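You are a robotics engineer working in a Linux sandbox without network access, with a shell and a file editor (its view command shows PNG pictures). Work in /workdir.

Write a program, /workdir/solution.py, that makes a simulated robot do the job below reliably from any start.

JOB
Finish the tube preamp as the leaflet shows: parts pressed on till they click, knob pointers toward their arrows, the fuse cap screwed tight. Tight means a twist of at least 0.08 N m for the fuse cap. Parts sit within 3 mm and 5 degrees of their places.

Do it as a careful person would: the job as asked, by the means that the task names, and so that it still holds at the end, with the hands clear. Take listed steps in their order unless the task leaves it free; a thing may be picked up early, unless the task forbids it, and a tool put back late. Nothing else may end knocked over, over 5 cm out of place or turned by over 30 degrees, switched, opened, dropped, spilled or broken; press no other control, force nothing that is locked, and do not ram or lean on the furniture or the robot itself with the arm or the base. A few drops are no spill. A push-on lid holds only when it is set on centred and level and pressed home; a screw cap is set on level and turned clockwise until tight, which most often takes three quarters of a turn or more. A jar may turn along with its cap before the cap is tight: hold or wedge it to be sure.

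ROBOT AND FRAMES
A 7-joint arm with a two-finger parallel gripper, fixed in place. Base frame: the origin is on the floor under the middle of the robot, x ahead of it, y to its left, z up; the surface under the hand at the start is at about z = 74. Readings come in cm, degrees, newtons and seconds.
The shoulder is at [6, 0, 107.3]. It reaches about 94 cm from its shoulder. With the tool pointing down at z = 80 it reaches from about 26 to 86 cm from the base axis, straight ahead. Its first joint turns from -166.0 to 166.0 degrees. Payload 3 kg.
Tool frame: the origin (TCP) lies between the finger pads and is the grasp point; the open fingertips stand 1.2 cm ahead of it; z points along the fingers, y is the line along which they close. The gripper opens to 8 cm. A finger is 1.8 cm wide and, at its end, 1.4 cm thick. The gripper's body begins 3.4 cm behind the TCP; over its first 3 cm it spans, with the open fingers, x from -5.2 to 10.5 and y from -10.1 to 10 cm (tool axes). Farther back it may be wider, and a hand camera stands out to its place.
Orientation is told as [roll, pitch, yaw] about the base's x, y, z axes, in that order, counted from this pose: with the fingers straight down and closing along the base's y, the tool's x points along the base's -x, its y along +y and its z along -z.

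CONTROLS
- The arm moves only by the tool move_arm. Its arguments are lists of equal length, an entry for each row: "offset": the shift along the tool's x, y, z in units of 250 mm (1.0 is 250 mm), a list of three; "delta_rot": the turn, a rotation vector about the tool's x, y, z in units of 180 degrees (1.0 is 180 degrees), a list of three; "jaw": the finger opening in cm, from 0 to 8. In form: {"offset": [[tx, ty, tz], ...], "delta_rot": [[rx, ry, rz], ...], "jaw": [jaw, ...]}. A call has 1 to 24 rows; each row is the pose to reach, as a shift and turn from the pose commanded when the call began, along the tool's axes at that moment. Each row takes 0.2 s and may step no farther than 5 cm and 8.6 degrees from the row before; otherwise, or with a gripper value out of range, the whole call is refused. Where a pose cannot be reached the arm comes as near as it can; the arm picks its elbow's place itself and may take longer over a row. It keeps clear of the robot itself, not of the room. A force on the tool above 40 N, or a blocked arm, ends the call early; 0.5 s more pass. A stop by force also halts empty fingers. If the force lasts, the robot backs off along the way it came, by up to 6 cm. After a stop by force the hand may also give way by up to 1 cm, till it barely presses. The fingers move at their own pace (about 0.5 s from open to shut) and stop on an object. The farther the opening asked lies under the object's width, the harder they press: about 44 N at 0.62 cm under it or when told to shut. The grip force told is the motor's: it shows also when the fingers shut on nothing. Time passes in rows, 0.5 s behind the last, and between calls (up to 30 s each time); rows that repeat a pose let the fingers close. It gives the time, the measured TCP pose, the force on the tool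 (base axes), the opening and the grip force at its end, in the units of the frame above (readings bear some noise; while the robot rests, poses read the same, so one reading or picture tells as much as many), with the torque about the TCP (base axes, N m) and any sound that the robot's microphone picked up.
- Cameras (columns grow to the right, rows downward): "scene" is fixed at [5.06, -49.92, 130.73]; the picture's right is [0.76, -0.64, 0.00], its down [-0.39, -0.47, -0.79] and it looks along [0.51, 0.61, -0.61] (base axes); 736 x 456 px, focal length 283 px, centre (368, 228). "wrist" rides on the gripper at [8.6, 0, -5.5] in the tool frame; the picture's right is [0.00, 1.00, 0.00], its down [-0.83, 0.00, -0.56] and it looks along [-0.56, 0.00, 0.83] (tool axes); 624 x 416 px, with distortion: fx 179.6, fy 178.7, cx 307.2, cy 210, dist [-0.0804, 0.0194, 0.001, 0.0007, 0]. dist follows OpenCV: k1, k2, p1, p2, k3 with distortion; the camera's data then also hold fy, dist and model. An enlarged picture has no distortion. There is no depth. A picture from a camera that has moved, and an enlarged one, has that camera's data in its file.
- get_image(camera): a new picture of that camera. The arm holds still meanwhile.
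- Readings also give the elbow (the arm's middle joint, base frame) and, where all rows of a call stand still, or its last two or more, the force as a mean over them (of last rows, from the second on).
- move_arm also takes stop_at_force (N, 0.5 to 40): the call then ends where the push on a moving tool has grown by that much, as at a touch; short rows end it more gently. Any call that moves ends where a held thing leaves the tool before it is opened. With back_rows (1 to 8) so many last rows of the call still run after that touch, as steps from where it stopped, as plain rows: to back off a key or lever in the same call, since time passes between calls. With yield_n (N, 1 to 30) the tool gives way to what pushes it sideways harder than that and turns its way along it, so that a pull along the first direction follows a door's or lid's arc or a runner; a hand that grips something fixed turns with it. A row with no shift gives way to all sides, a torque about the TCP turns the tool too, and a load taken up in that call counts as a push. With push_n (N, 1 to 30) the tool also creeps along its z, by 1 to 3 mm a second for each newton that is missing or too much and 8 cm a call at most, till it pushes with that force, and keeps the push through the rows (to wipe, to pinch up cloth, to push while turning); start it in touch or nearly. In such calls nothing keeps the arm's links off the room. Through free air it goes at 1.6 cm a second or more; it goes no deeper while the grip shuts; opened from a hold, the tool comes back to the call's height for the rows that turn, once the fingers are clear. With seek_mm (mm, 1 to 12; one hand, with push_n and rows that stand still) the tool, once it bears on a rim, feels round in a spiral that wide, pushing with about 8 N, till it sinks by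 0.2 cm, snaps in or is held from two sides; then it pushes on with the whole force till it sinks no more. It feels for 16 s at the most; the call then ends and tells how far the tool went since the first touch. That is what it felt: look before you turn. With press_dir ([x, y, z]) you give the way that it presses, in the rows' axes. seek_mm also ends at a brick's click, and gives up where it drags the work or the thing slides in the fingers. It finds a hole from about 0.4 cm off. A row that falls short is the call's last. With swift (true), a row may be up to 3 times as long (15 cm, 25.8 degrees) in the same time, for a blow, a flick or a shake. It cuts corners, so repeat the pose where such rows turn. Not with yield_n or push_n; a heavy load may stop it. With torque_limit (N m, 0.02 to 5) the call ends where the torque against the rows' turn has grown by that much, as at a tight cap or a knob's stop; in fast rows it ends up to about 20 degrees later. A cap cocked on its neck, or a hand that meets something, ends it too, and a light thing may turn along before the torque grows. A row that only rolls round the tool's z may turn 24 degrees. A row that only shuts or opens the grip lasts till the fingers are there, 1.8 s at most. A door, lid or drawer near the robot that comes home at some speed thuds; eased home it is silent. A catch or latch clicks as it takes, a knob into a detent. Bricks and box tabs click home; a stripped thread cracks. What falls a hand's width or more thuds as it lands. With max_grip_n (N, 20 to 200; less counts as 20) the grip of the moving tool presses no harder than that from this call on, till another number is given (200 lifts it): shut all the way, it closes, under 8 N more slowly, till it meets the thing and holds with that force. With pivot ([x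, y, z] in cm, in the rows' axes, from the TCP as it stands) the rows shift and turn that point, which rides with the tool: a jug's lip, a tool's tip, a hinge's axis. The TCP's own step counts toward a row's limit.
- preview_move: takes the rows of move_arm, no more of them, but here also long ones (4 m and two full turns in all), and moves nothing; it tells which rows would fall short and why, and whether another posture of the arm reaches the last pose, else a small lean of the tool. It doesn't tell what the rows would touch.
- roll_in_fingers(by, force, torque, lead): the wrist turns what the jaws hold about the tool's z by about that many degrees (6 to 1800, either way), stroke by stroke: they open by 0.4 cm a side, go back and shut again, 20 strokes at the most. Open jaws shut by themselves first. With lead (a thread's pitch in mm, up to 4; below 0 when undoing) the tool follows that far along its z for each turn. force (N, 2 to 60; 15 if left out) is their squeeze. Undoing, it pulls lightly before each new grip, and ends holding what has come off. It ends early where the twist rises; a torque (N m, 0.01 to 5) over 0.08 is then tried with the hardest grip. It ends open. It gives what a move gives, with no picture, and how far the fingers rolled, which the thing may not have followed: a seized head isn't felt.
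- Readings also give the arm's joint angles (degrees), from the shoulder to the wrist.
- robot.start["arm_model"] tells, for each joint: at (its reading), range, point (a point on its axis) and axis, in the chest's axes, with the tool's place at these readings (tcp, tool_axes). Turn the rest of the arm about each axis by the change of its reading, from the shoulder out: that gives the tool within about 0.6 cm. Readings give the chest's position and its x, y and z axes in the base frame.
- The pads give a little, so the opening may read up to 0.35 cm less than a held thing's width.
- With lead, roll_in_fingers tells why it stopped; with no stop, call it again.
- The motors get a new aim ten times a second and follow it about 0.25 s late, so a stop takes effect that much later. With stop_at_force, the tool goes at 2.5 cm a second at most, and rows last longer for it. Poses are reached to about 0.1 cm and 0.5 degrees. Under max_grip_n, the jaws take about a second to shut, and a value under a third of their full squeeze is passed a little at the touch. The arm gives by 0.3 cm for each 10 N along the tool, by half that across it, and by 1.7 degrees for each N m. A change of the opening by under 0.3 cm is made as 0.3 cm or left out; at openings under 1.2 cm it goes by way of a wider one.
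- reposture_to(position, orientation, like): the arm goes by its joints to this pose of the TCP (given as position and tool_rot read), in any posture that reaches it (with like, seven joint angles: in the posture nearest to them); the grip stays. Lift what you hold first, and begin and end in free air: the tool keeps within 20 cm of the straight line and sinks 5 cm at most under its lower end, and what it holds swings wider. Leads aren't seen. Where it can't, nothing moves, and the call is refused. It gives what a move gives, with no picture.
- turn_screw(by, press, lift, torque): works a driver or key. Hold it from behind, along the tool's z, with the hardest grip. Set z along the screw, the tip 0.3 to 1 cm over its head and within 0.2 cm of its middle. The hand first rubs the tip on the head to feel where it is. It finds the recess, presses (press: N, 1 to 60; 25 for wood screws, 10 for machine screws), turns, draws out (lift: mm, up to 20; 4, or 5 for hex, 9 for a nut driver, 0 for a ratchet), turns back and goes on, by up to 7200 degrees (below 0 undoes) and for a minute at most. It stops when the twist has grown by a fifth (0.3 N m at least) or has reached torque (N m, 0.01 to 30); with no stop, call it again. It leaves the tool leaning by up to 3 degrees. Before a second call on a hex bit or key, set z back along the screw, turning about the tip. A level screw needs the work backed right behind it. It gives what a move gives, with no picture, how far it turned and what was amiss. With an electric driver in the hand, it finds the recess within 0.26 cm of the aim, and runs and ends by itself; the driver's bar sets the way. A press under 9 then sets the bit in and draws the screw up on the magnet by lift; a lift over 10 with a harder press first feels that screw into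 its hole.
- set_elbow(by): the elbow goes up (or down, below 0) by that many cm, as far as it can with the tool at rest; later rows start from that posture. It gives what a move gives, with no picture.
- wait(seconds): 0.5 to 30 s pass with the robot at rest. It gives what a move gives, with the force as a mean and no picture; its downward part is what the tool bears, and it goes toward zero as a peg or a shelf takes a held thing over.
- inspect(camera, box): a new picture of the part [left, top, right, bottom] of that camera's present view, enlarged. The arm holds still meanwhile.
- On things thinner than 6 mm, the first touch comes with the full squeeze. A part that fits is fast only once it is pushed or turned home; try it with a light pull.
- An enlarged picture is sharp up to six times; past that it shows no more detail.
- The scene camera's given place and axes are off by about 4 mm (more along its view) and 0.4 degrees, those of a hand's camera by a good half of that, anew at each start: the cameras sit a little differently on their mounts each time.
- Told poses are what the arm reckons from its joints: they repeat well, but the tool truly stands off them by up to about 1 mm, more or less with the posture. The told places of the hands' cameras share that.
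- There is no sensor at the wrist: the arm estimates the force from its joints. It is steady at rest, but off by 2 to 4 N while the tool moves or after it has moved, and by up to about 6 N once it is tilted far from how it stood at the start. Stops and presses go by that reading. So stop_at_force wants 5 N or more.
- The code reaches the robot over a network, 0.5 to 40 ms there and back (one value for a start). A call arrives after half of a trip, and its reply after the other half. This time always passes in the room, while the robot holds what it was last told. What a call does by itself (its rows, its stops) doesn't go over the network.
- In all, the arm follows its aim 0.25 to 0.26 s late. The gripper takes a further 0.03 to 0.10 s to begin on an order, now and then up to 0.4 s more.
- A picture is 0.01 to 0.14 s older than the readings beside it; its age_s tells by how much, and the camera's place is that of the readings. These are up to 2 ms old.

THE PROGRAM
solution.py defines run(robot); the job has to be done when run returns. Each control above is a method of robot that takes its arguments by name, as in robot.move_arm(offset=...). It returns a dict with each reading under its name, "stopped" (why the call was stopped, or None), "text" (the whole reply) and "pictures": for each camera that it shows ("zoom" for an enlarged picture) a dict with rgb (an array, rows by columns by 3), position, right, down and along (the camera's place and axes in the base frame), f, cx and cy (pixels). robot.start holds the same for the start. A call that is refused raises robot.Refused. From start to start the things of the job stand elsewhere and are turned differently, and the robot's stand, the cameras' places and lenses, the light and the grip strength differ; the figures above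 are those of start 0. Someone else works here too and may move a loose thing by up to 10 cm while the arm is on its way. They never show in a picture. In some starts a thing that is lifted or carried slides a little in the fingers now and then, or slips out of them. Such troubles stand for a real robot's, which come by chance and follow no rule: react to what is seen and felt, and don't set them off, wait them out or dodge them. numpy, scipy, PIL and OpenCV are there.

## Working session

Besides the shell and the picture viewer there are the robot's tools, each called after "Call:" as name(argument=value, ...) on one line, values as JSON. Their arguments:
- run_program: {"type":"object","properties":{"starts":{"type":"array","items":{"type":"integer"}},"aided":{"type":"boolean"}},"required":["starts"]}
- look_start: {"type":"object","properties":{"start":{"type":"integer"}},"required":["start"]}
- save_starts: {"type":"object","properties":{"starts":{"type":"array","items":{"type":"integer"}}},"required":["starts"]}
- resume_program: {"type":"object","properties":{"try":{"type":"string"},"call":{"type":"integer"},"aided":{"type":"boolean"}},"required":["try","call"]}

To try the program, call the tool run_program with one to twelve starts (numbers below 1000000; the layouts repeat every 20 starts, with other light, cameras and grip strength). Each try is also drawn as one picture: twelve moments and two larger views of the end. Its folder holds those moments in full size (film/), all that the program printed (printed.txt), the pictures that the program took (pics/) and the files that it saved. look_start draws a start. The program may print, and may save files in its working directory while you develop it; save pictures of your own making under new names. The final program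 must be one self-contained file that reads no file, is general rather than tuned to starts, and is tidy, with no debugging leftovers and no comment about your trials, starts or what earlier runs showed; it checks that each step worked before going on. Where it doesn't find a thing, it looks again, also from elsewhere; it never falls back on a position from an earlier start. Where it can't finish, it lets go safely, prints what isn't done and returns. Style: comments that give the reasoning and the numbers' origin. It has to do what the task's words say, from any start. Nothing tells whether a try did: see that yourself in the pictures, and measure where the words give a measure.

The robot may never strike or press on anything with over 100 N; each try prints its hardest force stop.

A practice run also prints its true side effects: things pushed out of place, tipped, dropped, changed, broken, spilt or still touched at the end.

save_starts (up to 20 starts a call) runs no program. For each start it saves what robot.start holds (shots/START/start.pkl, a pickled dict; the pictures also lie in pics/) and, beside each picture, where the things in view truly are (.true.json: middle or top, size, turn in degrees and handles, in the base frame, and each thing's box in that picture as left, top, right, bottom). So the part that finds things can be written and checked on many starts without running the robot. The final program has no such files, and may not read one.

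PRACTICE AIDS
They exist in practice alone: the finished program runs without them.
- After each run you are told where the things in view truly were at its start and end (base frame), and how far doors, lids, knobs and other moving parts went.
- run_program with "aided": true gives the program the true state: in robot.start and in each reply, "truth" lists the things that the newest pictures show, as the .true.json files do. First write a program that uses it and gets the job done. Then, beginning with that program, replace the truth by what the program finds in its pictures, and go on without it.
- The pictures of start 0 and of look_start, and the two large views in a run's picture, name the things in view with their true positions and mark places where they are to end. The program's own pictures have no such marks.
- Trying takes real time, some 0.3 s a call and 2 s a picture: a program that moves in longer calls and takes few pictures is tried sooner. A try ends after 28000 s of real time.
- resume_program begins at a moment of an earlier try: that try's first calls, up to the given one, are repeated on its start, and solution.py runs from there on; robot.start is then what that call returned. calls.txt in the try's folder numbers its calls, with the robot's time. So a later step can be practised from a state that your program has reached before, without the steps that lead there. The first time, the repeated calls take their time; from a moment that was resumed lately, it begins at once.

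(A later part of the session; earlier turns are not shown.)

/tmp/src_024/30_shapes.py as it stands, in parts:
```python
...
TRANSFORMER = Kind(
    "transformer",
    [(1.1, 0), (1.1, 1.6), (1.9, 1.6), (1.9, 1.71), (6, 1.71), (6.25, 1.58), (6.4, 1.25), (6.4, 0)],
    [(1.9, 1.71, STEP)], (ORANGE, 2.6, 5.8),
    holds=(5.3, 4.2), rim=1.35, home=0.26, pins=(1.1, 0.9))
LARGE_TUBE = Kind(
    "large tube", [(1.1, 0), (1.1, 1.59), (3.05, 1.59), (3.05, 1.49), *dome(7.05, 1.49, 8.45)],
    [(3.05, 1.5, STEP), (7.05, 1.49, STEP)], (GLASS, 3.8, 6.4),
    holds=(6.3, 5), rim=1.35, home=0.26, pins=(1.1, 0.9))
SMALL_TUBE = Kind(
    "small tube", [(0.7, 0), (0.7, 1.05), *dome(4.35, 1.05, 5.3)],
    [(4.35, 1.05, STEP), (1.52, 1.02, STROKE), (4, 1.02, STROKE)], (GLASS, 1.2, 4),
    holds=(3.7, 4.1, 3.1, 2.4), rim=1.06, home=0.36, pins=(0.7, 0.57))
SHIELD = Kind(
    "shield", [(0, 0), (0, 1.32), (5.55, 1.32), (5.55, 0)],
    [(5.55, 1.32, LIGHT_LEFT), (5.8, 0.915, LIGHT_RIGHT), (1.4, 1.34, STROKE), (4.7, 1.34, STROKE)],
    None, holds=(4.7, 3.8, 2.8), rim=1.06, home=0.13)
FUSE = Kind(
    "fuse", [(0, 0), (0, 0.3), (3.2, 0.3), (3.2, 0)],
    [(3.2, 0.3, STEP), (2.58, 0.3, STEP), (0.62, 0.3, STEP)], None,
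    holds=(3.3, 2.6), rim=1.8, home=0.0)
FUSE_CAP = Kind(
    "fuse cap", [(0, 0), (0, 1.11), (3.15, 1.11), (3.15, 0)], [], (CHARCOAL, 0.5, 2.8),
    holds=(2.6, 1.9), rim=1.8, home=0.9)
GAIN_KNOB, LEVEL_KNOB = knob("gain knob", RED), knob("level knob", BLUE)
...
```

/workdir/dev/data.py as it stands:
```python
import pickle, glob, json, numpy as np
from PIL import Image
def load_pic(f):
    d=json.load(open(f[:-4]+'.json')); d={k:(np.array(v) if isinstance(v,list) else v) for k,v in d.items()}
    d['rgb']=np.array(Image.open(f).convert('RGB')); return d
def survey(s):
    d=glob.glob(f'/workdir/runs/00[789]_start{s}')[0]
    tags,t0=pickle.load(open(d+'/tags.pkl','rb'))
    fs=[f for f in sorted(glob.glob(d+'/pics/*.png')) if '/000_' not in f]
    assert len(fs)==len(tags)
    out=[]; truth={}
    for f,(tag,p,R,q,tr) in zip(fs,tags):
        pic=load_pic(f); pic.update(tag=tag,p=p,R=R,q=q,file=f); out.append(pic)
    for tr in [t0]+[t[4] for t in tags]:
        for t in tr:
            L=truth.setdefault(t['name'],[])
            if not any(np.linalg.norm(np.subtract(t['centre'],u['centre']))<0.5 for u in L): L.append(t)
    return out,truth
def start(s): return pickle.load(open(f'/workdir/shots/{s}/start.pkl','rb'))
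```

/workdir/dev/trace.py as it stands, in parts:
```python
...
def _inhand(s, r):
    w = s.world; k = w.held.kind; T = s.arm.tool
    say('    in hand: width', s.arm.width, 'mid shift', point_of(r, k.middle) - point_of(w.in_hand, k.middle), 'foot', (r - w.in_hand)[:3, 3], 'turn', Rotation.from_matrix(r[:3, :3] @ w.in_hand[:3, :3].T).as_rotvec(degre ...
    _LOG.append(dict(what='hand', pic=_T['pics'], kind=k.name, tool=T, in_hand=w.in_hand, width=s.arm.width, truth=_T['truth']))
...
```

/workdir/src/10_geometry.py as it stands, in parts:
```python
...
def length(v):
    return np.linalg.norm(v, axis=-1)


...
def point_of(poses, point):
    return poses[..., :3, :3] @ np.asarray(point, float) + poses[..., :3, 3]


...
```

Call:
run_program(starts=[20,21,22,24,26,28,29,31,32,33,34,37], aided=true)

```text
start 20: the program ran to its end; ended at 873 s after 613 calls; force stops 0; side effects: none; picture: runs/026_start20/film.png
truly, at the start (base frame, cm): preamp chassis middle [54.7, 12.7, 78.9], turned -78.0 degrees; small tube middle [66.7, 29.7, 75.9], turned -108.0 degrees; small tube middle [69.3, 52.0, 75.1], turned 136.0 degrees; small tube middle [74.4, 35.0, 75.8], turned -29.0 degrees; tube shield middle [56.5, 34.8, 77.2], turned -90.0 degrees; tube shield middle [63.5, 34.8, 77.2], turned -90.0 degrees; tube shield middle [70.5, 34.8, 77.2], turned -90.0 degrees; large tube middle [71.5, -15.4, 78.9], turned -90.0 degrees; plug-in transformer middle [71.5, -8.8, 77.9], turned -90.0 degrees; gain knob middle [64.0, -8.8, 75.5], turned -90.0 degrees; level knob middle [57.0, -8.8, 75.5], turned -90.0 degrees; fuse cap middle [63.0, -15.4, 76.1], turned -90.0 degrees; tube tray middle [64.0, 38.0, 74.9], turned -90.0 degrees
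truly, at the end (base frame, cm): preamp chassis middle [54.7, 12.7, 78.9], turned -78.0 degrees; small tube middle [52.7, 22.5, 81.8], turned 128.0 degrees; small tube middle [55.1, 10.7, 81.8], turned -24.0 degrees; small tube middle [53.9, 16.6, 81.8], turned -127.0 degrees; tube shield middle [52.7, 22.5, 81.7], turned 12.0 degrees; tube shield middle [55.1, 10.7, 81.7], turned -18.0 degrees; tube shield middle [53.9, 16.6, 81.7], turned 72.0 degrees; large tube middle [60.0, 13.8, 83.2], turned 78.0 degrees; plug-in transformer middle [58.4, 20.6, 82.2], turned 78.0 degrees; gain knob middle [48.1, 20.0, 80.0], turned -79.0 degrees; level knob middle [49.7, 12.2, 80.0], turned -78.0 degrees; fuse cap middle [52.7, 2.6, 80.9], turned -22.0 degrees; fittings tray middle [64.0, -12.0, 74.9], turned -90.0 degrees; tube tray middle [64.0, 38.0, 74.9], turned -90.0 degrees; preamp leaflet middle [91.5, 13.6, 87.3], turned -92.0 degrees
The preamp is finished.

start 21: the program ran to its end; ended at 4431 s after 3483 calls; force stops 1, the hardest at 40 N; side effects: none; picture: runs/026_start21/film.png
truly, at the start (base frame, cm): preamp chassis middle [38.4, 48.2, 78.9], turned -43.0 degrees; small tube middle [12.6, 56.1, 75.1], turned -153.0 degrees; small tube middle [14.3, 78.9, 75.1], turned -48.0 degrees; small tube middle [36.3, 81.6, 75.0], turned 44.0 degrees; tube shield middle [22.4, 64.6, 77.2], turned -45.0 degrees; tube shield middle [27.4, 69.5, 77.2], turned -45.0 degrees; tube shield middle [32.3, 74.5, 77.2], turned -45.0 degrees; large tube middle [68.5, 39.7, 78.9], turned -45.0 degrees; plug-in transformer middle [63.8, 44.3, 77.9], turned -45.0 degrees; gain knob middle [58.5, 39.0, 75.5], turned -45.0 degrees; level knob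 middle [53.6, 34.1, 75.5], turned -45.0 degrees; fuse cap middle [62.5, 33.7, 76.1], turned -45.0 degrees; tube tray middle [25.4, 72.1, 74.9], turned -45.0 degrees
truly, at the end (base frame, cm): preamp chassis middle [38.4, 48.2, 78.9], turned -43.0 degrees; tube shield middle [35.4, 50.9, 81.7], turned 107.0 degrees; tube shield middle [39.8, 46.8, 81.7], turned 17.0 degrees; tube shield middle [31.0, 55.0, 81.7], turned 2.0 degrees; large tube middle [42.0, 52.1, 83.2], turned 113.0 degrees; plug-in transformer middle [36.8, 56.7, 82.2], turned 113.0 degrees; gain knob middle [58.5, 39.0, 75.5], turned -45.0 degrees; level knob middle [53.6, 34.1, 75.5], turned -45.0 degrees; fuse cap middle [42.6, 38.8, 80.9], turned -17.0 degrees; fittings tray middle [60.8, 36.8, 74.9], turned -45.0 degrees
Trying again: the fuse cap did not stay in its socket.
Trying again: the fuse cap was not as it had been seen.
Trying again: the fingers did not get hold of the fuse cap.
Trying again: the fingers did not get hold of the fuse cap.
Trying again: the fingers did not get hold of the fuse cap.
Trying again: the fuse cap was not as it had been seen.
Trying again: the fuse cap was not as it had been seen.
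Trying again: the fingers did not get hold of the fuse cap.
Trying again: the fingers did not get hold of the fuse cap.
Trying again: the fingers did not get hold of the fuse cap.
Trying again: the fuse cap was not as it had been seen.
Trying again: the fingers did not get hold of the fuse cap.
Trying again: the fuse cap was not as it had been seen.
Trying again: the fuse cap was not as it had been seen.
Trying again: the fingers did not get hold of the fuse cap.
Stopping: the fuse cap cannot be installed.
Not installed: fuse cap, gain knob, level knob

start 22: the program ran to its end; ended at 902 s after 648 calls; force stops 0; side effects: none; picture: runs/026_start22/film.png
truly, at the start (base frame, cm): preamp chassis middle [55.7, 15.6, 78.9], turned 162.0 degrees; small tube middle [59.1, 27.8, 75.1], turned -121.0 degrees; small tube middle [77.1, 44.5, 76.0], turned 2.0 degrees; small tube middle [70.2, 52.9, 75.0], turned 119.0 degrees; tube shield middle [56.5, 39.8, 77.2], turned -90.0 degrees; tube shield middle [63.5, 39.8, 77.2], turned -90.0 degrees; tube shield middle [70.5, 39.8, 77.2], turned -90.0 degrees; large tube middle [70.1, -10.5, 78.9], turned -92.0 degrees; plug-in transformer middle [70.3, -3.9, 77.9], turned -92.0 degrees; gain knob middle [62.8, -3.6, 75.5], turned -92.0 degrees; level knob middle [55.8, -3.4, 75.5], turned -92.0 degrees; fuse cap middle [61.6, -10.2, 76.1], turned -92.0 degrees; fittings tray middle [62.7, -6.8, 74.9], turned -92.0 degrees; orange polishing cloth middle [66.1, -38.4, 75.7], its own corners [[59.7, -32.3, 74.1], [57.1, -39.9, 74.6], [74.2, -40.6, 74.1], [70.6, -29.4, 74.1]], 26% lying open
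truly, at the end (base frame, cm): preamp chassis middle [55.7, 15.6, 78.9], turned 162.0 degrees; small tube middle [65.2, 12.5, 81.8], turned 179.0 degrees; small tube middle [53.8, 16.2, 81.8], turned -105.0 degrees; small tube middle [59.5, 14.4, 81.8], turned 98.0 degrees; tube shield middle [53.8, 16.2, 81.7], turned 162.0 degrees; tube shield middle [59.5, 14.4, 81.7], turned -47.0 degrees; tube shield middle [65.2, 12.5, 81.7], turned 92.0 degrees; large tube middle [54.1, 10.4, 83.2], turned -42.0 degrees; plug-in transformer middle [60.8, 8.5, 82.2], turned -42.0 degrees; gain knob middle [65.3, 17.8, 80.0], turned 162.0 degrees; level knob middle [57.7, 20.2, 80.0], turned 162.0 degrees; fuse cap middle [47.9, 22.3, 80.9], turned -173.0 degrees; tube tray middle [64.0, 43.0, 74.9], turned -90.0 degrees; fittings tray middle [62.7, -6.8, 74.9], turned -92.0 degrees; preamp leaflet middle [91.6, 17.2, 87.3], turned -90.0 degrees; yellow plug middle [83.7, 45.0, 75.1], turned -90.0 degrees
The preamp is finished.

start 24: the program ran to its end; ended at 1053 s after 753 calls; force stops 0; side effects: none; picture: runs/026_start24/film.png
truly, at the start (base frame, cm): preamp chassis middle [55.0, 43.3, 78.9], turned 58.0 degrees; small tube middle [44.7, 47.1, 75.1], turned -22.0 degrees; small tube middle [40.3, 76.7, 75.0], turned 51.0 degrees; small tube middle [49.7, 61.7, 75.1], turned -50.0 degrees; tube shield middle [33.0, 54.0, 77.2], turned -45.0 degrees; tube shield middle [38.0, 58.9, 77.2], turned -45.0 degrees; tube shield middle [42.9, 63.9, 77.2], turned -45.0 degrees; large tube middle [78.7, 30.1, 78.9], turned -42.0 degrees; plug-in transformer middle [73.8, 34.6, 77.9], turned -42.0 degrees; gain knob middle [68.8, 29.0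, 75.5], turned -42.0 degrees; level knob middle [64.1, 23.8, 75.5], turned -42.0 degrees; fuse cap middle [73.0, 23.8, 76.1], turned -42.0 degrees
truly, at the end (base frame, cm): preamp chassis middle [55.0, 43.3, 78.9], turned 58.0 degrees; small tube middle [52.9, 39.9, 81.8], turned -157.0 degrees; small tube middle [49.7, 34.8, 81.8], turned 115.0 degrees; small tube middle [56.0, 45.0, 81.8], turned -106.0 degrees; tube shield middle [56.0, 45.0, 81.7], turned -92.0 degrees; tube shield middle [52.9, 39.9, 81.7], turned 28.0 degrees; tube shield middle [49.7, 34.8, 81.7], turned 18.0 degrees; large tube middle [50.4, 46.1, 83.2], turned -122.0 degrees; plug-in transformer middle [46.9, 40.1, 82.2], turned 43.0 degrees; gain knob middle [54.7, 33.4, 80.0], turned 58.0 degrees; level knob middle [59.0, 40.2, 80.0], turned 57.0 degrees; fuse cap middle [63.4, 49.2, 80.9], turned 88.0 degrees; fittings tray middle [71.1, 26.9, 74.9], turned -42.0 degrees; preamp leaflet middle [74.6, 64.1, 87.3], turned -45.0 degrees; green plug middle [86.0, 39.4, 75.1], turned -45.0 degrees; green plug middle [88.8, 36.5, 75.1], turned -45.0 degrees
Trying again: the small tube slipped out of the fingers.
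Trying again: the level knob slipped out of the fingers.
The preamp is finished.

start 26: the program ran to its end; ended at 2047 s after 1551 calls; force stops 0; side effects: none; picture: runs/026_start26/film.png
truly, at the start (base frame, cm): preamp chassis middle [66.0, -5.2, 78.9], turned -160.0 degrees; small tube middle [57.8, 21.5, 75.5], turned 0.0 degrees; small tube middle [78.7, 12.7, 75.8], turned -166.0 degrees; small tube middle [79.4, 25.1, 76.1], turned 71.0 degrees; tube shield middle [61.5, 14.8, 77.2], turned -90.0 degrees; tube shield middle [68.5, 14.8, 77.2], turned -90.0 degrees; tube shield middle [75.5, 14.8, 77.2], turned -90.0 degrees; large tube middle [76.1, -33.8, 78.9], turned -84.0 degrees; plug-in transformer middle [75.4, -27.2, 77.9], turned -84.0 degrees; gain knob middle [67.9, -28.0, 75.5], turned -84.0 degrees; level knob middle [61.0, -28.7, 75.5], turned -84.0 degrees; fuse cap middle [67.6, -34.6, 76.1], turned -84.0 degrees; fittings tray middle [68.3, -31.1, 74.9], turned -84.0 degrees
truly, at the end (base frame, cm): preamp chassis middle [66.0, -5.2, 78.9], turned -161.0 degrees; tube shield middle [75.4, -1.9, 81.7], turned -161.0 degrees; tube shield middle [69.7, -3.9, 81.7], turned -11.0 degrees; tube shield middle [64.1, -5.9, 81.7], turned -101.0 degrees; large tube middle [67.8, -10.3, 83.2], turned 40.0 degrees; plug-in transformer middle [74.3, -7.8, 82.2], turned -5.0 degrees; gain knob middle [67.9, -28.0, 75.5], turned -84.0 degrees; level knob middle [61.0, -28.7, 75.5], turned -84.0 degrees; fuse cap middle [55.7, -4.6, 80.9], turned -85.0 degrees; tube tray middle [69.1, 18.0, 74.9], turned -90.0 degrees
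Trying again: the fuse cap did not stay in its socket.
Trying again: the fuse cap was not as it had been seen.
Trying again: the fingers did not get hold of the fuse cap.
Trying again: the fingers did not get hold of the fuse cap.
Trying again: the fingers did not get hold of the fuse cap.
Trying again: the fingers did not get hold of the fuse cap.
Trying again: the fuse cap was not as it had been seen.
Trying again: no grip can be had on the fuse cap.
Trying again: no grip can be had on the fuse cap.
Stopping: it found no way there; nothing moved.
Not installed: fuse cap, gain knob, level knob

start 28: the program ran to its end; ended at 1086 s after 768 calls; force stops 0; side effects: none; picture: runs/026_start28/film.png
truly, at the start (base frame, cm): preamp chassis middle [59.2, 34.6, 78.9], turned -165.0 degrees; small tube middle [34.4, 47.6, 75.5], turned 50.0 degrees; small tube middle [38.1, 67.8, 75.1], turned -40.0 degrees; small tube middle [55.2, 50.3, 75.1], turned -78.0 degrees; tube shield middle [40.1, 46.9, 77.2], turned -45.0 degrees; tube shield middle [45.0, 51.8, 77.2], turned -45.0 degrees; tube shield middle [50.0, 56.8, 77.2], turned -45.0 degrees; large tube middle [84.8, 21.6, 78.9], turned -46.0 degrees; plug-in transformer middle [80.2, 26.4, 77.9], turned -46.0 degrees; gain knob middle [74.8, 21.1, 75.5], turned -46.0 degrees; level knob middle [69.8, 16.2, 75.5], turned -46.0 degrees; fuse cap middle [78.7, 15.7, 76.1], turned -46.0 degrees; tube tray middle [43.1, 54.4, 74.9], turned -45.0 degrees
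truly, at the end (base frame, cm): preamp chassis middle [59.2, 34.6, 78.9], turned -165.0 degrees; small tube middle [57.3, 34.0, 81.8], turned -13.0 degrees; small tube middle [63.1, 35.6, 81.8], turned -160.0 degrees; small tube middle [68.9, 37.2, 81.8], turned -129.0 degrees; tube shield middle [68.9, 37.2, 81.7], turned -180.0 degrees; tube shield middle [63.1, 35.6, 81.7], turned 60.0 degrees; tube shield middle [57.3, 34.0, 81.7], turned -30.0 degrees; large tube middle [60.7, 29.4, 83.2], turned 76.0 degrees; plug-in transformer middle [67.4, 31.4, 82.2], turned 35.0 degrees; gain knob middle [66.1, 41.6, 80.0], turned -164.0 degrees; level knob middle [58.4, 39.5, 80.0], turned -165.0 degrees; fuse cap middle [49.0, 35.9, 80.9], turned -60.0 degrees; preamp leaflet middle [80.0, 57.6, 87.3], turned -48.0 degrees; tube tray middle [43.1, 54.5, 74.9], turned -45.0 degrees; fittings tray middle [77.1, 18.8, 74.9], turned -46.0 degrees; yellow plug middle [55.6, 69.8, 75.1], turned -45.0 degrees
The preamp is finished.

start 29: the program ran to its end; ended at 634 s after 547 calls; force stops 0; side effects: pa transformer is still touched; picture: runs/026_start29/film.png
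truly, at the start (base frame, cm): preamp chassis middle [56.8, 7.3, 78.9], turned -21.0 degrees; small tube middle [54.7, 39.5, 75.9], turned -90.0 degrees; small tube middle [58.1, 46.8, 75.1], turned -80.0 degrees; small tube middle [73.8, 39.1, 75.9], turned -117.0 degrees; tube shield middle [56.5, 29.8, 77.2], turned -90.0 degrees; tube shield middle [63.5, 29.8, 77.2], turned -90.0 degrees; tube shield middle [70.5, 29.8, 77.2], turned -90.0 degrees; large tube middle [70.9, -20.5, 78.9], turned -92.0 degrees; plug-in transformer middle [71.1, -13.9, 77.9], turned -92.0 degrees; gain knob middle [63.6, -13.7, 75.5], turned -92.0 degrees; level knob middle [56.6, -13.5, 75.5], turned -92.0 degrees; fuse cap middle [62.4, -20.3, 76.1], turned -92.0 degrees; fittings tray middle [63.5, -16.9, 74.9], turned -92.0 degrees
truly, at the end (base frame, cm): preamp chassis middle [56.8, 7.3, 78.9], turned -21.0 degrees; small tube middle [39.1, 34.0, 76.6], turned 171.0 degrees; small tube middle [31.5, 16.5, 76.6], turned 94.0 degrees; tube shield middle [56.5, 29.8, 77.2], turned -90.0 degrees; tube shield middle [63.5, 29.8, 77.2], turned -90.0 degrees; tube shield middle [70.5, 29.8, 77.2], turned -90.0 degrees; large tube middle [70.8, -20.5, 78.9], turned -92.0 degrees; plug-in transformer middle [31.6, 26.4, 75.7], turned -71.0 degrees; gain knob middle [63.6, -13.7, 75.5], turned -92.0 degrees; level knob middle [56.6, -13.5, 75.5], turned -92.0 degrees; fuse cap middle [62.4, -20.3, 76.1], turned -92.0 degrees; tube tray middle [64.0, 33.0, 74.9], turned -90.0 degrees
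Trying again: the small tube slipped out of the fingers.
Trying again: the transformer slipped out of the fingers.
Stopping: 8.6 is not a number from 0 to 8.
     ~~~~~~~~~~~~^^
Refused: 8.6 is not a number from 0 to 8

start 31: the program ran to its end; ended at 1054 s after 730 calls; force stops 0; side effects: none; picture: runs/026_start31/film.png
truly, at the start (base frame, cm): preamp chassis middle [70.4, 2.4, 78.9], turned 23.0 degrees; small tube middle [77.4, 21.5, 76.0], turned 87.0 degrees; small tube middle [85.3, 33.7, 76.0], turned -110.0 degrees; small tube middle [72.8, 18.9, 75.6], turned -31.0 degrees; tube shield middle [66.5, 24.8, 77.2], turned -90.0 degrees; tube shield middle [73.5, 24.8, 77.2], turned -90.0 degrees; tube shield middle [80.5, 24.8, 77.2], turned -90.0 degrees; large tube middle [81.4, -25.0, 78.9], turned -93.0 degrees; plug-in transformer middle [81.8, -18.4, 77.9], turned -93.0 degrees; gain knob middle [74.3, -18.0, 75.5], turned -93.0 degrees; level knob middle [67.3, -17.6, 75.5], turned -93.0 degrees; fuse cap middle [73.0, -24.5, 76.1], turned -93.0 degrees
truly, at the end (base frame, cm): preamp chassis middle [70.4, 2.4, 78.9], turned 23.0 degrees; small tube middle [72.2, 3.2, 81.9], turned -93.0 degrees; small tube middle [61.2, -1.6, 81.8], turned 14.0 degrees; small tube middle [66.7, 0.8, 81.8], turned -118.0 degrees; tube shield middle [61.2, -1.6, 81.7], turned -66.0 degrees; tube shield middle [66.7, 0.8, 81.7], turned 169.0 degrees; tube shield middle [72.2, 3.2, 81.7], turned 98.0 degrees; large tube middle [68.2, 7.4, 83.2], turned -97.0 degrees; plug-in transformer middle [61.9, 4.4, 82.2], turned -111.0 degrees; gain knob middle [64.6, -5.6, 80.0], turned 24.0 degrees; level knob middle [71.9,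 -2.4, 80.0], turned 23.0 degrees; fuse cap middle [80.7, 2.5, 80.9], turned 55.0 degrees; fittings tray middle [74.1, -21.2, 74.9], turned -93.0 degrees; preamp leaflet middle [103.4, 3.3, 87.3], turned -91.0 degrees; tube tray middle [73.9, 27.9, 74.9], turned -90.0 degrees
The preamp is finished.

start 32: the program ran to its end; ended at 2777 s after 2068 calls; force stops 0; side effects: none; picture: runs/026_start32/film.png
truly, at the start (base frame, cm): preamp chassis middle [34.0, 48.3, 78.9], turned 26.0 degrees; small tube middle [19.3, 62.9, 75.8], turned 65.0 degrees; small tube middle [19.3, 81.0, 75.1], turned 124.0 degrees; small tube middle [32.3, 80.4, 75.5], turned -138.0 degrees; tube shield middle [22.4, 64.6, 77.2], turned -45.0 degrees; tube shield middle [27.4, 69.5, 77.2], turned -45.0 degrees; tube shield middle [32.3, 74.5, 77.2], turned -45.0 degrees; large tube middle [68.5, 39.7, 78.9], turned -45.0 degrees; plug-in transformer middle [63.9, 44.3, 77.9], turned -45.0 degrees; gain knob middle [58.5, 39.0, 75.5], turned -45.0 degrees; level knob middle [53.6, 34.1, 75.5], turned -45.0 degrees; fuse cap middle [62.5, 33.7, 76.1], turned -45.0 degrees
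truly, at the end (base frame, cm): preamp chassis middle [33.9, 48.3, 78.9], turned 26.0 degrees; small tube middle [30.3, 46.6, 81.8], turned 163.0 degrees; small tube middle [24.9, 44.0, 81.8], turned 73.0 degrees; small tube middle [35.7, 49.2, 81.8], turned -126.0 degrees; tube shield middle [30.3, 46.6, 81.7], turned -4.0 degrees; tube shield middle [35.7, 49.2, 81.7], turned 86.0 degrees; tube shield middle [24.9, 44.0, 81.7], turned 131.0 degrees; large tube middle [31.6, 53.2, 83.2], turned -179.0 degrees; plug-in transformer middle [25.4, 49.9, 82.2], turned -179.0 degrees; gain knob middle [58.5, 39.0, 75.5], turned -45.0 degrees; level knob middle [53.6, 34.1, 75.5], turned -45.0 degrees; fuse cap middle [44.2, 48.8, 80.9], turned 52.0 degrees; tube tray middle [25.4, 72.1, 74.9], turned -45.0 degrees; teal t-shirt middle [6.4, 95.8, 78.8], its own corners (two of the hem, then the upper outer ends) [[13.6, 89.7, 74.7], [4.3, 95.2, 74.6], [21.2, 99.2, 75.6], [7.1, 86.7, 74.5]], the middle of its top edge [0.9, 105.9, 74.9], 12% lying open; yellow plug middle [37.9, 87.4, 75.1], turned -45.0 degrees; yellow plug middle [35.1, 90.3, 75.1], turned -45.0 degrees
Trying again: the fuse cap did not stay in its socket.
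Trying again: the fuse cap was not as it had been seen.
Trying again: the fingers did not get hold of the fuse cap.
Trying again: the fingers did not get hold of the fuse cap.
Trying again: the fuse cap was not as it had been seen.
Trying again: the fuse cap was not as it had been seen.
Trying again: the fuse cap was not as it had been seen.
Trying again: the fingers did not get hold of the fuse cap.
Trying again: the fuse cap was not as it had been seen.
Trying again: the fingers did not get hold of the fuse cap.
Trying again: the fuse cap was not as it had been seen.
Trying again: the fingers did not get hold of the fuse cap.
Trying again: the fingers did not get hold of the fuse cap.
Trying again: the fingers did not get hold of the fuse cap.
Trying again: the fingers did not get hold of the fuse cap.
Stopping: the fuse cap cannot be installed.
Not installed: fuse cap, gain knob, level knob

start 33: the program ran to its end; ended at 953 s after 692 calls; force stops 0; side effects: none; picture: runs/026_start33/film.png
truly, at the start (base frame, cm): preamp chassis middle [71.0, 2.8, 78.9], turned -102.0 degrees; small tube middle [75.1, 41.8, 75.1], turned 130.0 degrees; small tube middle [64.0, 19.7, 75.8], turned -114.0 degrees; small tube middle [76.9, 23.0, 75.5], turned 122.0 degrees; tube shield middle [61.5, 24.8, 77.2], turned -90.0 degrees; tube shield middle [68.5, 24.8, 77.2], turned -90.0 degrees; tube shield middle [75.4, 24.9, 77.2], turned -90.0 degrees; large tube middle [76.5, -25.4, 78.9], turned -90.0 degrees; plug-in transformer middle [76.5, -18.8, 77.9], turned -90.0 degrees; gain knob middle [69.0, -18.8, 75.5], turned -90.0 degrees; level knob middle [62.0, -18.8, 75.5], turned -90.0 degrees; fuse cap middle [68.0, -25.4, 76.1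], turned -90.0 degrees
truly, at the end (base frame, cm): preamp chassis middle [70.9, 2.8, 78.9], turned -102.0 degrees; small tube middle [70.5, 0.8, 81.8], turned 46.0 degrees; small tube middle [73.1, 12.6, 81.8], turned 147.0 degrees; small tube middle [71.8, 6.7, 81.8], turned 25.0 degrees; tube shield middle [71.8, 6.7, 81.7], turned 48.0 degrees; tube shield middle [70.5, 0.8, 81.7], turned -43.0 degrees; tube shield middle [73.1, 12.6, 81.7], turned 83.0 degrees; large tube middle [76.2, 1.6, 83.2], turned 52.0 degrees; plug-in transformer middle [77.5, 8.5, 82.2], turned 52.0 degrees; gain knob middle [67.9, 12.2, 80.0], turned -102.0 degrees; level knob middle [66.2, 4.4, 80.0], turned -102.0 degrees; fuse cap middle [65.0, -5.6, 80.9], turned -76.0 degrees; tube tray middle [69.0, 28.0, 74.9], turned -90.0 degrees; preamp leaflet middle [97.6, 4.1, 87.3], turned -90.0 degrees; fittings tray middle [69.0, -22.0, 74.9], turned -90.0 degrees; yellow plug middle [88.7, 30.0, 75.1], turned -90.0 degrees
Trying again: the small tube was not as it had been seen.
The preamp is finished.

start 34: the program ran to its end; ended at 406 s after 323 calls; force stops 0; side effects: none; picture: runs/026_start34/film.png
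truly, at the start (base frame, cm): preamp chassis middle [56.2, 9.8, 78.9], turned -17.0 degrees; small tube middle [49.6, 33.1, 75.0], turned 178.0 degrees; small tube middle [67.2, 39.5, 75.9], turned -90.0 degrees; small tube middle [71.2, 42.4, 75.5], turned 143.0 degrees; tube shield middle [56.5, 29.8, 77.2], turned -90.0 degrees; tube shield middle [63.5, 29.8, 77.2], turned -90.0 degrees; tube shield middle [70.5, 29.8, 77.2], turned -90.0 degrees; large tube middle [71.5, -20.4, 78.9], turned -90.0 degrees; plug-in transformer middle [71.5, -13.8, 77.9], turned -90.0 degrees; gain knob middle [64.0, -13.8, 75.5], turned -90.0 degrees; level knob middle [57.0, -13.8, 75.5], turned -90.0 degrees; fuse cap middle [63.0, -20.4, 76.1], turned -90.0 degrees
truly, at the end (base frame, cm): preamp chassis middle [56.2, 9.8, 78.9], turned -17.0 degrees; fuse middle [55.5, -20.4, 76.1], turned -90.0 degrees; small tube middle [41.4, 33.9, 76.6], turned 135.0 degrees; small tube middle [31.5, -3.8, 76.6], turned 20.0 degrees; small tube middle [31.5, 31.4, 76.6], turned 22.0 degrees; tube shield middle [56.5, 29.8, 77.2], turned -90.0 degrees; tube shield middle [63.5, 29.8, 77.2], turned -90.0 degrees; tube shield middle [70.5, 29.8, 77.2], turned -90.0 degrees; large tube middle [57.7, 15.0, 83.2], turned 140.0 degrees; plug-in transformer middle [51.0, 16.8, 82.2], turned 9.0 degrees; gain knob middle [64.0, -13.8, 75.5], turned -90.0 degrees; level knob middle [57.0, -13.8, 75.5], turned -90.0 degrees; fuse cap middle [63.0, -20.4, 76.1], turned -90.0 degrees; fittings tray middle [64.0, -17.0, 74.9], turned -90.0 degrees
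Trying again: the hand did not get where it was sent.
Trying again: the hand did not get where it was sent.
Trying again: the hand did not get where it was sent.
Trying again: the hand did not get where it was sent.
Trying again: the hand did not get where it was sent.
Trying again: the hand did not get where it was sent.
Trying again: the hand did not get where it was sent.
Trying again: the hand did not get where it was sent.
Trying again: the hand did not get where it was sent.
Trying again: the hand did not get where it was sent.
Trying again: the hand did not get where it was sent.
Trying again: the hand did not get where it was sent.
Trying again: the hand did not get where it was sent.
Trying again: the hand did not get where it was sent.
Trying again: the hand did not get where it was sent.
Stopping: the small tube cannot be installed.
Not installed: small tube, small tube, small tube, shield, shield, shield, fuse, fuse cap, gain knob, level knob

start 37: the program ran to its end; ended at 481 s after 372 calls; force stops 0; side effects: none; picture: runs/026_start37/film.png
truly, at the start (base frame, cm): preamp chassis middle [57.9, 11.4, 78.9], turned 93.0 degrees; small tube middle [64.4, 26.4, 75.0], turned 91.0 degrees; small tube middle [48.5, 44.0, 75.1], turned 161.0 degrees; small tube middle [57.6, 32.5, 75.5], turned 94.0 degrees; tube shield middle [56.5, 34.8, 77.2], turned -90.0 degrees; tube shield middle [63.5, 34.8, 77.2], turned -90.0 degrees; tube shield middle [70.5, 34.8, 77.2], turned -90.0 degrees; large tube middle [71.5, -15.4, 78.9], turned -90.0 degrees; plug-in transformer middle [71.5, -8.8, 77.9], turned -90.0 degrees; gain knob middle [64.0, -8.8, 75.5], turned -90.0 degrees; level knob middle [57.0, -8.8, 75.5], turned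 -90.0 degrees; fuse cap middle [63.0, -15.4, 76.1], turned -90.0 degrees; fittings tray middle [64.0, -12.0, 74.9], turned -90.0 degrees
truly, at the end (base frame, cm): preamp chassis middle [57.9, 11.4, 78.9], turned 93.0 degrees; small tube middle [31.5, 34.1, 76.6], turned -60.0 degrees; small tube middle [39.1, 39.1, 76.6], turned -33.0 degrees; small tube middle [31.5, 11.5, 76.6], turned -144.0 degrees; tube shield middle [56.5, 34.9, 77.2], turned -90.0 degrees; tube shield middle [36.7, 24.0, 76.7], turned -75.0 degrees; tube shield middle [70.5, 34.8, 77.2], turned -90.0 degrees; large tube middle [52.5, 11.2, 83.2], turned -22.0 degrees; plug-in transformer middle [53.1, 4.2, 82.2], turned -22.0 degrees; gain knob middle [64.0, -8.8, 75.5], turned -90.0 degrees; level knob middle [57.0, -8.8, 75.5], turned -90.0 degrees; fuse cap middle [63.0, -15.4, 76.1], turned -90.0 degrees
Trying again: the hand did not get where it was sent.
Trying again: the hand did not get where it was sent.
Trying again: the hand did not get where it was sent.
Trying again: the hand did not get where it was sent.
Trying again: the hand did not get where it was sent.
Trying again: the hand did not get where it was sent.
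Trying again: the hand did not get where it was sent.
Trying again: the hand did not get where it was sent.
Trying again: the hand did not get where it was sent.
Trying again: the hand did not get where it was sent.
Trying again: the hand did not get where it was sent.
Trying again: the hand did not get where it was sent.
Trying again: the hand did not get where it was sent.
Trying again: the hand did not get where it was sent.
Trying again: the hand did not get where it was sent.
Stopping: the small tube cannot be installed.
Not installed: small tube, small tube, small tube, shield, shield, shield, fuse, fuse cap, gain knob, level knob
```

```bash
cd /workdir
for s in 21 26 32; do echo == $s; awk '/TAKE fuse cap/{p=1} p' runs/026_start$s/trace.txt | grep -m7 -A0 "standing\|refit\|pin_down\|examine\|roll" | cut -c1-170; done;  for s in 34 37; do echo == $s; grep -m2 -B5 "TROUBLE" runs/026_start$s/trace.txt | cut -c1-200; done; grep -h "standing fuse cap" runs/026*/trace.txt | awk '{printf "%s ", $5}'
```

```text
== 21
    standing fuse cap sure 0.44 shift [-0.05 -0.01]
    refit fuse cap True shift [-0.05 -0.01  0.  ] turn 0.0 true-est [-0.01  0.18  0.02] tilt 0/0
--
     . 568 roll_in_fingers {'by': 700, 'force': 20, 'torque': 0.12, 'lead': 1.2} [42.6, 38.66, 82.02] foot 79.38 F [-0.31, 1.88, -0.14] w 3.5   (700.0, [-0.14, 0.27, 0.04
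     . 569 roll_in_fingers {'by': 700, 'force': 20, 'torque': 0.12, 'lead': 1.2} [42.64, 38.68, 81.96] foot 79.32 F [-0.53, 2.15, -0.15] w 3.52 the twist at the wrist ros
    standing fuse cap sure 0.24 shift [-0.17 -0.22]
    refit fuse cap False shift [-0.17 -0.22 -0.  ] turn 0.0 true-est [ 0.13  0.37 -0.37] tilt 0/0
    pin_down 0.00
== 26
    standing fuse cap sure 0.42 shift [-0.    0.04]
    refit fuse cap True shift [-0.    0.04  0.  ] turn 0.0 true-est [ 0.   -0.03  0.03] tilt 0/0
--
     . 622 roll_in_fingers {'by': 700, 'force': 20, 'torque': 0.12, 'lead': 1.2} [55.7, -4.58, 82.1] foot 79.47 F [1.06, 0.49, 1.04] w 3.5   (700.0, [0.01, -0.14, -0.07])
     . 623 roll_in_fingers {'by': 700, 'force': 20, 'torque': 0.12, 'lead': 1.2} [55.7, -4.62, 82.03] foot 79.40 F [0.47, 1.67, -1.54] w 3.53 the twist at the wrist rose 
    standing fuse cap sure 0.30 shift [-0.35  0.08]
    refit fuse cap False shift [-0.35  0.08 -0.  ] turn 0.0 true-est [ 0.39 -0.08 -0.37] tilt 0/0
    pin_down 0.00
== 32
    standing fuse cap sure 0.50 shift [-0.04  0.02]
    refit fuse cap True shift [-0.04  0.02  0.  ] turn 0.0 true-est [ 0.1  -0.01  0.03] tilt 0/0
--
     . 625 roll_in_fingers {'by': 700, 'force': 20, 'torque': 0.12, 'lead': 1.2} [44.19, 48.83, 82.1] foot 79.48 F [0.08, -0.19, 0.61] w 3.53   (700.0, [-0.06, 0.16, -0.0
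     . 626 roll_in_fingers {'by': 700, 'force': 20, 'torque': 0.12, 'lead': 1.2} [44.23, 48.83, 82.02] foot 79.40 F [-0.16, -0.09, -0.86] w 3.53 the twist at the wrist ro
    standing fuse cap sure 0.28 shift [-0.16 -0.29]
    refit fuse cap False shift [-0.16 -0.29 -0.  ] turn 0.0 true-est [ 0.18  0.24 -0.37] tilt 0/0
    pin_down 0.00
== 34
    standing large tube sure 0.52 shift [0.08 0.1 ]
    refit large tube True shift [ 0.08  0.1  -0.01] turn 0.0 true-est [ 0.05 -0.09 -0.08] tilt 0/0
[c291 p58 t374] TAKE small tube [31.54 -3.6  76.65] lean 0 tilt 0 short 0.00 open 4.50 room 0.23
     ! follow short None [  37.9  -63.6  -62.3  173.6  -59.3   67.2 -181.8] miss [-0.35  0.5  -0.49] [-0.41  0.49 -1.6 ]
     ! follow short None [  38.2  -63.9  -62.8  173.6  -59.9   67.5 -181.4] miss [-0.36  0.51 -8.43] [-0.41  0.49 -1.6 ]
[c294 p58 t381] TROUBLE the hand did not get where it was sent
[c294 p58 t381] TAKE small tube [31.54 -3.6  76.65] lean 0 tilt 0 short 0.00 open 4.50 room 0.23
     ! follow short None [  38.2  -63.9  -62.8  173.6  -59.9   67.5 -181.5] miss [-0.36  0.52  0.01] [-0.41  0.49 -1.6 ]
     ! follow short None [  38.2  -63.9  -62.8  173.6  -59.9   67.5 -181.5] miss [-0.36  0.52 -8.42] [-0.41  0.49 -1.6 ]
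[c296 p58 t383] TROUBLE the hand did not get where it was sent
== 37
    standing large tube sure 0.59 shift [-0.06 -0.02]
    refit large tube True shift [-0.06 -0.02 -0.  ] turn 0.0 true-est [-0.05  0.03 -0.09] tilt 0/0
[c341 p65 t452] TAKE small tube [31.53 11.55 76.65] lean 0 tilt 0 short 0.00 open 4.50 room 0.26
     ! follow short None [ -3.9 -40.3  38.3 173.8  34.8  45.6 109. ] miss [ 0.02 -0.42 -0.43] [-0.4  -0.19  2.2 ]
     ! follow short None [ -3.8 -40.3  38.3 173.7  34.8  45.7 109. ] miss [ 0.02 -0.47 -8.59] [-0.5  -0.19  2.2 ]
[c343 p65 t457] TROUBLE the hand did not get where it was sent
[c343 p65 t457] TAKE small tube [31.53 11.55 76.65] lean 0 tilt 0 short 0.00 open 4.50 room 0.26
     ! follow short None [ -3.8 -40.3  38.3 173.7  34.8  45.7 109. ] miss [ 0.02 -0.47  0.01] [-0.5  -0.19  2.2 ]
     ! follow short None [ -3.8 -40.3  38.3 173.7  34.8  45.7 109. ] miss [ 0.02 -0.47 -8.58] [-0.5  -0.19  2.2 ]
[c345 p65 t459] TROUBLE the hand did not get where it was sent
0.70 0.57 0.41 0.70 0.44 0.24 0.07 0.10 0.75 0.61 0.37 0.77 0.45 0.37 0.68 0.42 0.30 0.69 0.51 0.50 0.62 0.73 0.60 0.35 0.72 0.50 0.28 0.67 0.52 0.37 0.70 0.73 
```

```bash
cd /workdir; for s in 24 29; do echo == $s; grep "TAKE\|in hand\|TROUBLE\|left\|examine\|scan\|thud\|SET DOWN\|INSTALL" runs/026_start$s/trace.txt | sed 's/in hand: width/w/; s/mid shift/m/; s/open.*//; s/foot \[[^]]*\]//' | cut -c1-165 | awk 'NR>5' | (if [ $s = 24 ]; then grep -B4 -A6 "TROUBLE"; else cat; fi); done
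```

```text
== 24
    w 1.98 m [ 0.1  -0.01 -0.05]  turn [ 0.09 -0.15  0.  ] | true-est [-0.02 -0.02  0.05] tilt 0/0
[c396 p72 t520] TAKE small tube [44.16 18.02 76.65] lean 0 tilt 0 short 0.00 
    w 2.01 m [ 0.08 -0.03 -0.02]  turn [0.08 0.19 0.  ] | true-est [ 0.03 -0.04 -0.05] tilt 0/0
     . 407  {} [44.13, 17.97, 84.65] foot 80.97 F [-1.1, 0.8, -1.1] w 0.0 stopped in row 4: the held thing left the tool; the commanded pose is now the measured one 
[c407 p74 t534] TROUBLE the small tube slipped out of the fingers
[c421 p77 t548]   examine small tube [44.14 17.96 77.45] True true-est [ 0.02 -0.02  0.03] tilt 90/90
[c421 p77 t548] TAKE small tube [40.88 19.52 75.07] lean 94 tilt 3 short 0.66 
    w 1.98 m [ 0.13 -0.01  0.08]  turn [ 0.01  0.75 -0.09] | true-est [ 0.02 -0.02 -0.07] tilt 90/91
[c432 p79 t564]  SET DOWN
    w 1.98 m [ 0.15 -0.03  0.09]  turn [0.08 0.23 0.25] | true-est [-0.03  0.04 -0.08] tilt 89/90
[c451 p82 t589]   examine small tube [17.61 44.67 75.05] True true-est [ 0.03 -0.   -0.07] tilt 90/91
--
[c698 p120 t990] TAKE level knob [64.1  23.91 75.5 ] lean 0 tilt 0 short 0.00 
    w 2.01 m [-0.09 -0.02  0.12]  turn [ 0.06 -0.5   0.  ] | true-est [ 0.08 -0.05  0.01] tilt 0/0 yaw -42.0/-41.8
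[c709 p122 t1005]  INSTALL (-0.5, -5)
     . 711  {} [59.17, 40.04, 87.38] foot 85.03 F [-1.7, 1.9, 0.9] w 0.0 stopped in row 15: the held thing left the tool; the commanded pose is now the measured on  
[c711 p122 t1010] TROUBLE the level knob slipped out of the fingers
[c721 p124 t1017]   examine level knob [59.15 40.05 80.6 ] True true-est [ 0.03 -0.06  0.08] tilt 4/0 yaw 24.0/24.2
[c721 p124 t1017] TAKE level knob [59.87 38.56 79.82] lean 0 tilt 0 short 0.00 
    w 1.98 m [-0.02 -0.06  0.  ]  turn [ 0.08 -1.94  0.  ] | true-est [0.07 0.02 0.08] tilt 4/0 yaw 24.0/24.6
[c732 p126 t1031]  INSTALL (-0.5, -5)
    w 1.98 m [ 0.03 -0.04  0.11]  turn [ 0.16  1.85 -0.  ] | true-est [ 0.08 -0.04 -0.08] tilt 2/0 yaw 57.0/57.9
== 29
[c107 p30 t119]   examine small tube [89.74 33.1  75.74] False 
[c122 p33 t138]   examine small tube [83.21 32.59 76.39] False 
[c131 p35 t148]   examine small tube [59.09 45.96 75.85] True true-est [-0.09  0.01  0.04] tilt 90/90
[c131 p35 t148] TAKE small tube [58.19 46.79 75.06] ends tilt 11 short 0.83 
    w 5.22 m [ 0.05 -0.08 -0.09]  turn [ 0.47  0.24 -0.37] | true-est [-0.05  0.    0.04] tilt 90/90
[c142 p37 t163]  SET DOWN
    w 5.22 m [ 0.04 -0.08 -0.02]  turn [ 0.26  0.25 -0.42] | true-est [-0.02 -0.04  0.08] tilt 91/90
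[c160 p40 t181]   examine small tube [39.06 33.99 75.05] True true-est [-0.01  0.03 -0.06] tilt 90/90
[c160 p40 t181] TAKE small tube [39.11 33.97 75.06] lean 65 tilt 25 short 0.82 
    w 1.96 m [-0.06 -0.01  0.11]  turn [ 0.06 -1.45  0.12] | true-est [ 0.   -0.01 -0.05] tilt 90/90
[c171 p42 t197]  SET DOWN
    w 1.96 m [-0.23 -0.06  0.12]  turn [0.06 0.63 0.11] | true-est [-0.02 -0.02  0.05] tilt 0/0
[c180 p43 t211] TAKE small tube [73.92 39.07 75.89] ends tilt 2 short 0.90 
    w 5.22 m [ 0.04 -0.03 -0.07]  turn [-0.07  0.11  0.05] | true-est [-0.01  0.03  0.11] tilt 100/90
[c191 p45 t228]  SET DOWN
    w 5.22 m [-0.01  0.03  0.08]  turn [ 0.01  0.01 -0.14] | true-est [0.02 0.02 0.06] tilt 100/90
[c209 p48 t251]   examine small tube [33.98 21.43 75.05] True true-est [-0.03 -0.04  0.02] tilt 90/91
[c209 p48 t251] TAKE small tube [34.03 21.44 75.08] lean 65 tilt 26 short 0.82 
    w 1.96 m [ 0.23 -0.06 -0.08]  turn [0.11 1.01 0.16] | true-est [-0.04  0.08 -0.07] tilt 90/91
[c221 p50 t268]  SET DOWN
    w 1.96 m [-0.01 -0.03  0.15]  turn [-0.03  6.79 -0.04] | true-est [ 0.04  0.   -0.06] tilt 1/0
[c231 p51 t284] TAKE small tube [54.74 39.51 75.8 ] ends tilt 1 short 0.90 
    w 5.22 m [-0.21  0.08  0.04]  turn [-0.02 -0.87  0.07] | true-est [-0.06  0.08  0.1 ] tilt 90/90
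[c242 p53 t299]  SET DOWN
     . 243  {} [42.66, 35.41, 83.68] foot 82.78 F [1.4, -1.0, 0.3] w 0.0 stopped in row 4: the held thing left the tool; the commanded pose is now the measured one  
     ! follow short stopped in row 4: the held thing left the tool; the commanded pose is now the measured one [ 12.   21.4  30.4 133.2 -24.3  32.2 -39.5] miss [-11.
[c243 p53 t300] TROUBLE the small tube slipped out of the fingers
[c252 p55 t308]   examine small tube [42.68 35.28 77.45] False 
[c252 p55 t308]   scan [42.68 35.28 77.45] 14
[c267 p58 t330]   scan [42.68 35.28 77.45] 25
[c299 p70 t352]   scan [ 42.01 -32.01  74.  ] 26
[c339 p84 t404]   examine small tube [ 53.55 -22.94  75.52] False 
[c349 p86 t413]   examine small tube [ 51.55 -21.05  76.16] False 
[c357 p88 t421]   examine small tube [ 54.6  -10.    76.23] False 
[c366 p90 t430]   examine small tube [ 51.53 -23.4   77.12] False 
[c375 p92 t438]   examine small tube [ 51.58 -18.96  76.04] False 
[c384 p94 t446]   examine small tube [ 52.01 -14.41  76.06] False 
[c393 p96 t455]   examine small tube [ 52.09 -11.63  76.09] False 
[c393 p96 t455]   scan [42.    7.99 74.  ] 26
[c433 p110 t496]   examine small tube [39.94 32.88 76.86] False 
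[c433 p110 t496]   scan [42.   47.99 74.  ] 26
[c476 p125 t538]   examine small tube [34.08 65.14 74.95] True true-est [-0.04  0.04  0.04] tilt 90/90
[c476 p125 t538] TAKE small tube [34.24 65.26 75.06] lean 66 tilt 25 short 0.80 
    w 1.96 m [ 0.23 -0.02  0.05]  turn [ 0.01  4.04 -0.  ] | true-est [-0.03  0.03 -0.06] tilt 90/90
[c487 p127 t553]  SET DOWN
    w 1.96 m [ 0.04 -0.02  0.07]  turn [0.1  5.95 0.15] | true-est [ 0.01  0.03 -0.06] tilt 0/0
[c498 p128 t572] TAKE transformer [ 71.09 -14.03  78.  ] lean 0 tilt 0 short 0.00 
    w 3.37 m [ 0.01 -0.01  0.02]  turn [-0.27 -2.47 -0.01] | true-est [ 0.03  0.02 -0.01] tilt 0/0
[c510 p130 t586]  INSTALL (-7, 5.3)
     . 512  {} [63.79, 2.69, 93.67] foot 88.37 F [3.0, 1.1, 1.2] w 0.0 stopped in row 20: the held thing left the tool; the commanded pose is now the measured on  
     ! follow short stopped in row 20: the held thing left the tool; the commanded pose is now the measured one [ -6.4  15.2   9.1 119.9  -1.7  45.4 -54.8] miss [-11
[c512 p130 t592] TROUBLE the transformer slipped out of the fingers
[c526 p133 t603]   examine transformer [63.8   2.76 82.8 ] True true-est [ 0.01 -0.02 -0.03] tilt 90/89
[c526 p133 t603] TAKE transformer [61.99  5.42 80.53] ends tilt 16 short 0.44 
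    w 6.25 m [-0.06 -0.03  0.06]  turn [ 0.26 -0.18  0.02] | true-est [ 0.01  0.06 -0.03] tilt 90/91
[c538 p135 t624]  SET DOWN
    w 6.25 m [-0.08 -0.05  0.1 ]  turn [ 0.29 -0.17  0.14] | true-est [-0.01 -0.04  0.01] tilt 89/90
```

```bash
cd /workdir; cat > dev/slides.py <<'E'
exec(open('/workdir/dev/lib.py').read())
NAMES = {'transformer': 'plug-in transformer', 'shield': 'tube shield'}
KINDS={k.name:k for k in (TRANSFORMER,LARGE_TUBE,SMALL_TUBE,SHIELD,FUSE,FUSE_CAP,GAIN_KNOB,LEVEL_KNOB)}
def pairs(run):
    L=pickle.load(open(run+'/log.pkl','rb')); prev=None
    for r in L['log']:
        if r['what']!='hand': continue
        K=KINDS[r['kind']]; m=point_of(r['tool']@r['in_hand'],K.middle)
        c=[t for t in r['truth'] if t['name']==NAMES.get(K.name,K.name)]
        if not c: continue
        t=min(c,key=lambda t:length(np.array(t['centre'])-m)); r['c']=point_of(np.linalg.inv(r['tool']),t['centre']); r['t']=t
        r['dt']=t['tilt']-np.degrees(np.arccos(np.clip((r['tool']@r['in_hand'])[2,2],-1,1)))
        if prev and prev['kind']==r['kind'] and np.allclose(prev['in_hand'],r['in_hand']): yield L,prev,r
        prev=r
if __name__=='__main__':
  for run in sorted(glob.glob(sys.argv[1])):
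    out=[]; n=0
    for L,a,b in pairs(run):
        d=b['c']-a['c']; n+=1
        up=(b['tool']@b['in_hand'])[2,2]>.99
        if length(d)>.2 or (up and b['t']['tilt']>2): out.append('%s p%d %s tilt %s'%(b['kind'],b['pic'],d,b['t']['tilt']))
    print(run,n,' | '.join(out))
E
python3 dev/slides.py "runs/02[346]_*"; for s in 21 26 32 20 22 24 28 31 33; do awk '/INSTALL \(9.5/{n++} n==1' runs/026_start$s/trace.txt | grep -m1 "standing fuse sure" | tr '\n' ' ';  done
```

```text
runs/023_start23 8 small tube p33 [0.24 0.11 0.05] tilt 89 | shield p46 [0.19 0.17 0.07] tilt 0 | small tube p54 [-0.13  0.18 -0.05] tilt 1 | large tube p62 [ 0.23 -0.18  0.  ] tilt 0
runs/023_start27 16 
runs/024_start23 17 small tube p32 [ 0.31  0.12 -0.07] tilt 88 | shield p40 [0.25 0.12 0.11] tilt 0 | small tube p48 [-0.2   0.09  0.28] tilt 2 | transformer p52 [ 0.14 -0.21  0.02] tilt 0 | large tube p56 [ 0.18 -0.2   0.11] tilt 0 | small tube p60 [-0.21 -0.08  0.01] tilt 1 | small tube p68 [0.04 0.19 0.1 ] tilt 0 | shield p76 [0.16 0.16 0.12] tilt 1 | fuse p84 [0.22 0.07 0.03] tilt 1 | fuse cap p88 [0.24 0.08 0.03] tilt 0
runs/024_start25 20 
runs/024_start30 19 small tube p39 [0.2  0.09 0.1 ] tilt 95 | shield p47 [-0.04 -0.2   0.04] tilt 0 | small tube p67 [-0.1  -0.25  0.04] tilt 0 | small tube p71 [-0.05  0.29  0.09] tilt 1 | small tube p75 [-0.1   0.17  0.01] tilt 0 | shield p79 [0.23 0.25 0.07] tilt 0 | shield p87 [0.03 0.22 0.1 ] tilt 0 | fuse cap p95 [-0.18  0.15 -0.12] tilt 0 | gain knob p99 [-0.03 -0.33 -0.01] tilt 0 | level knob p103 [0.27 0.12 0.01] tilt 0
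runs/024_start35 18 
runs/024_start36 17 gain knob p96 [ 0.17  0.11 -0.05] tilt 0
runs/024_start38 19 
runs/026_start20 17 small tube p32 [-0.03 -0.07 -0.05] tilt 3
runs/026_start21 16 large tube p60 [-0.2  -0.16 -0.02] tilt 0 | fuse p95 [-0.25 -0.18 -0.  ] tilt 0
runs/026_start22 18 
runs/026_start24 20 fuse cap p114 [0.1  0.01 0.18] tilt 0
runs/026_start26 17 
runs/026_start28 21 
runs/026_start29 6 
runs/026_start31 21 
runs/026_start32 18 
runs/026_start33 19 small tube p57 [ 0.02 -0.1   0.29] tilt 8 | transformer p61 [ 0.15 -0.15  0.05] tilt 0 | shield p95 [ 0.14  0.21 -0.01] tilt 0
runs/026_start34 7 small tube p32 [-0.18  0.21 -0.1 ] tilt 0 | small tube p35 [ 0.22 -0.07  0.04] tilt 90 | small tube p40 [-0.15 -0.2   0.1 ] tilt 1 | transformer p52 [ 0.18 -0.19  0.11] tilt 0 | large tube p57 [0.32 0.17 0.07] tilt 1
runs/026_start37 9 
    standing fuse sure 0.77 shift [0.05 0.03]     standing fuse sure 0.77 shift [ 0.01 -0.08]     standing fuse sure 0.77 shift [0.02 0.05]     standing fuse sure 0.81 shift [0.01 0.02]     standing fuse sure 0.78 shift [ 0.01 -0.02]     standing fuse sure 0.80 shift [-0.01 -0.05]     standing fuse sure 0.77 shift [-0.01  0.  ]     standing fuse sure 0.80 shift [-0.01 -0.08]     standing fuse sure 0.76 shift [-0.  -0.1] 
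```

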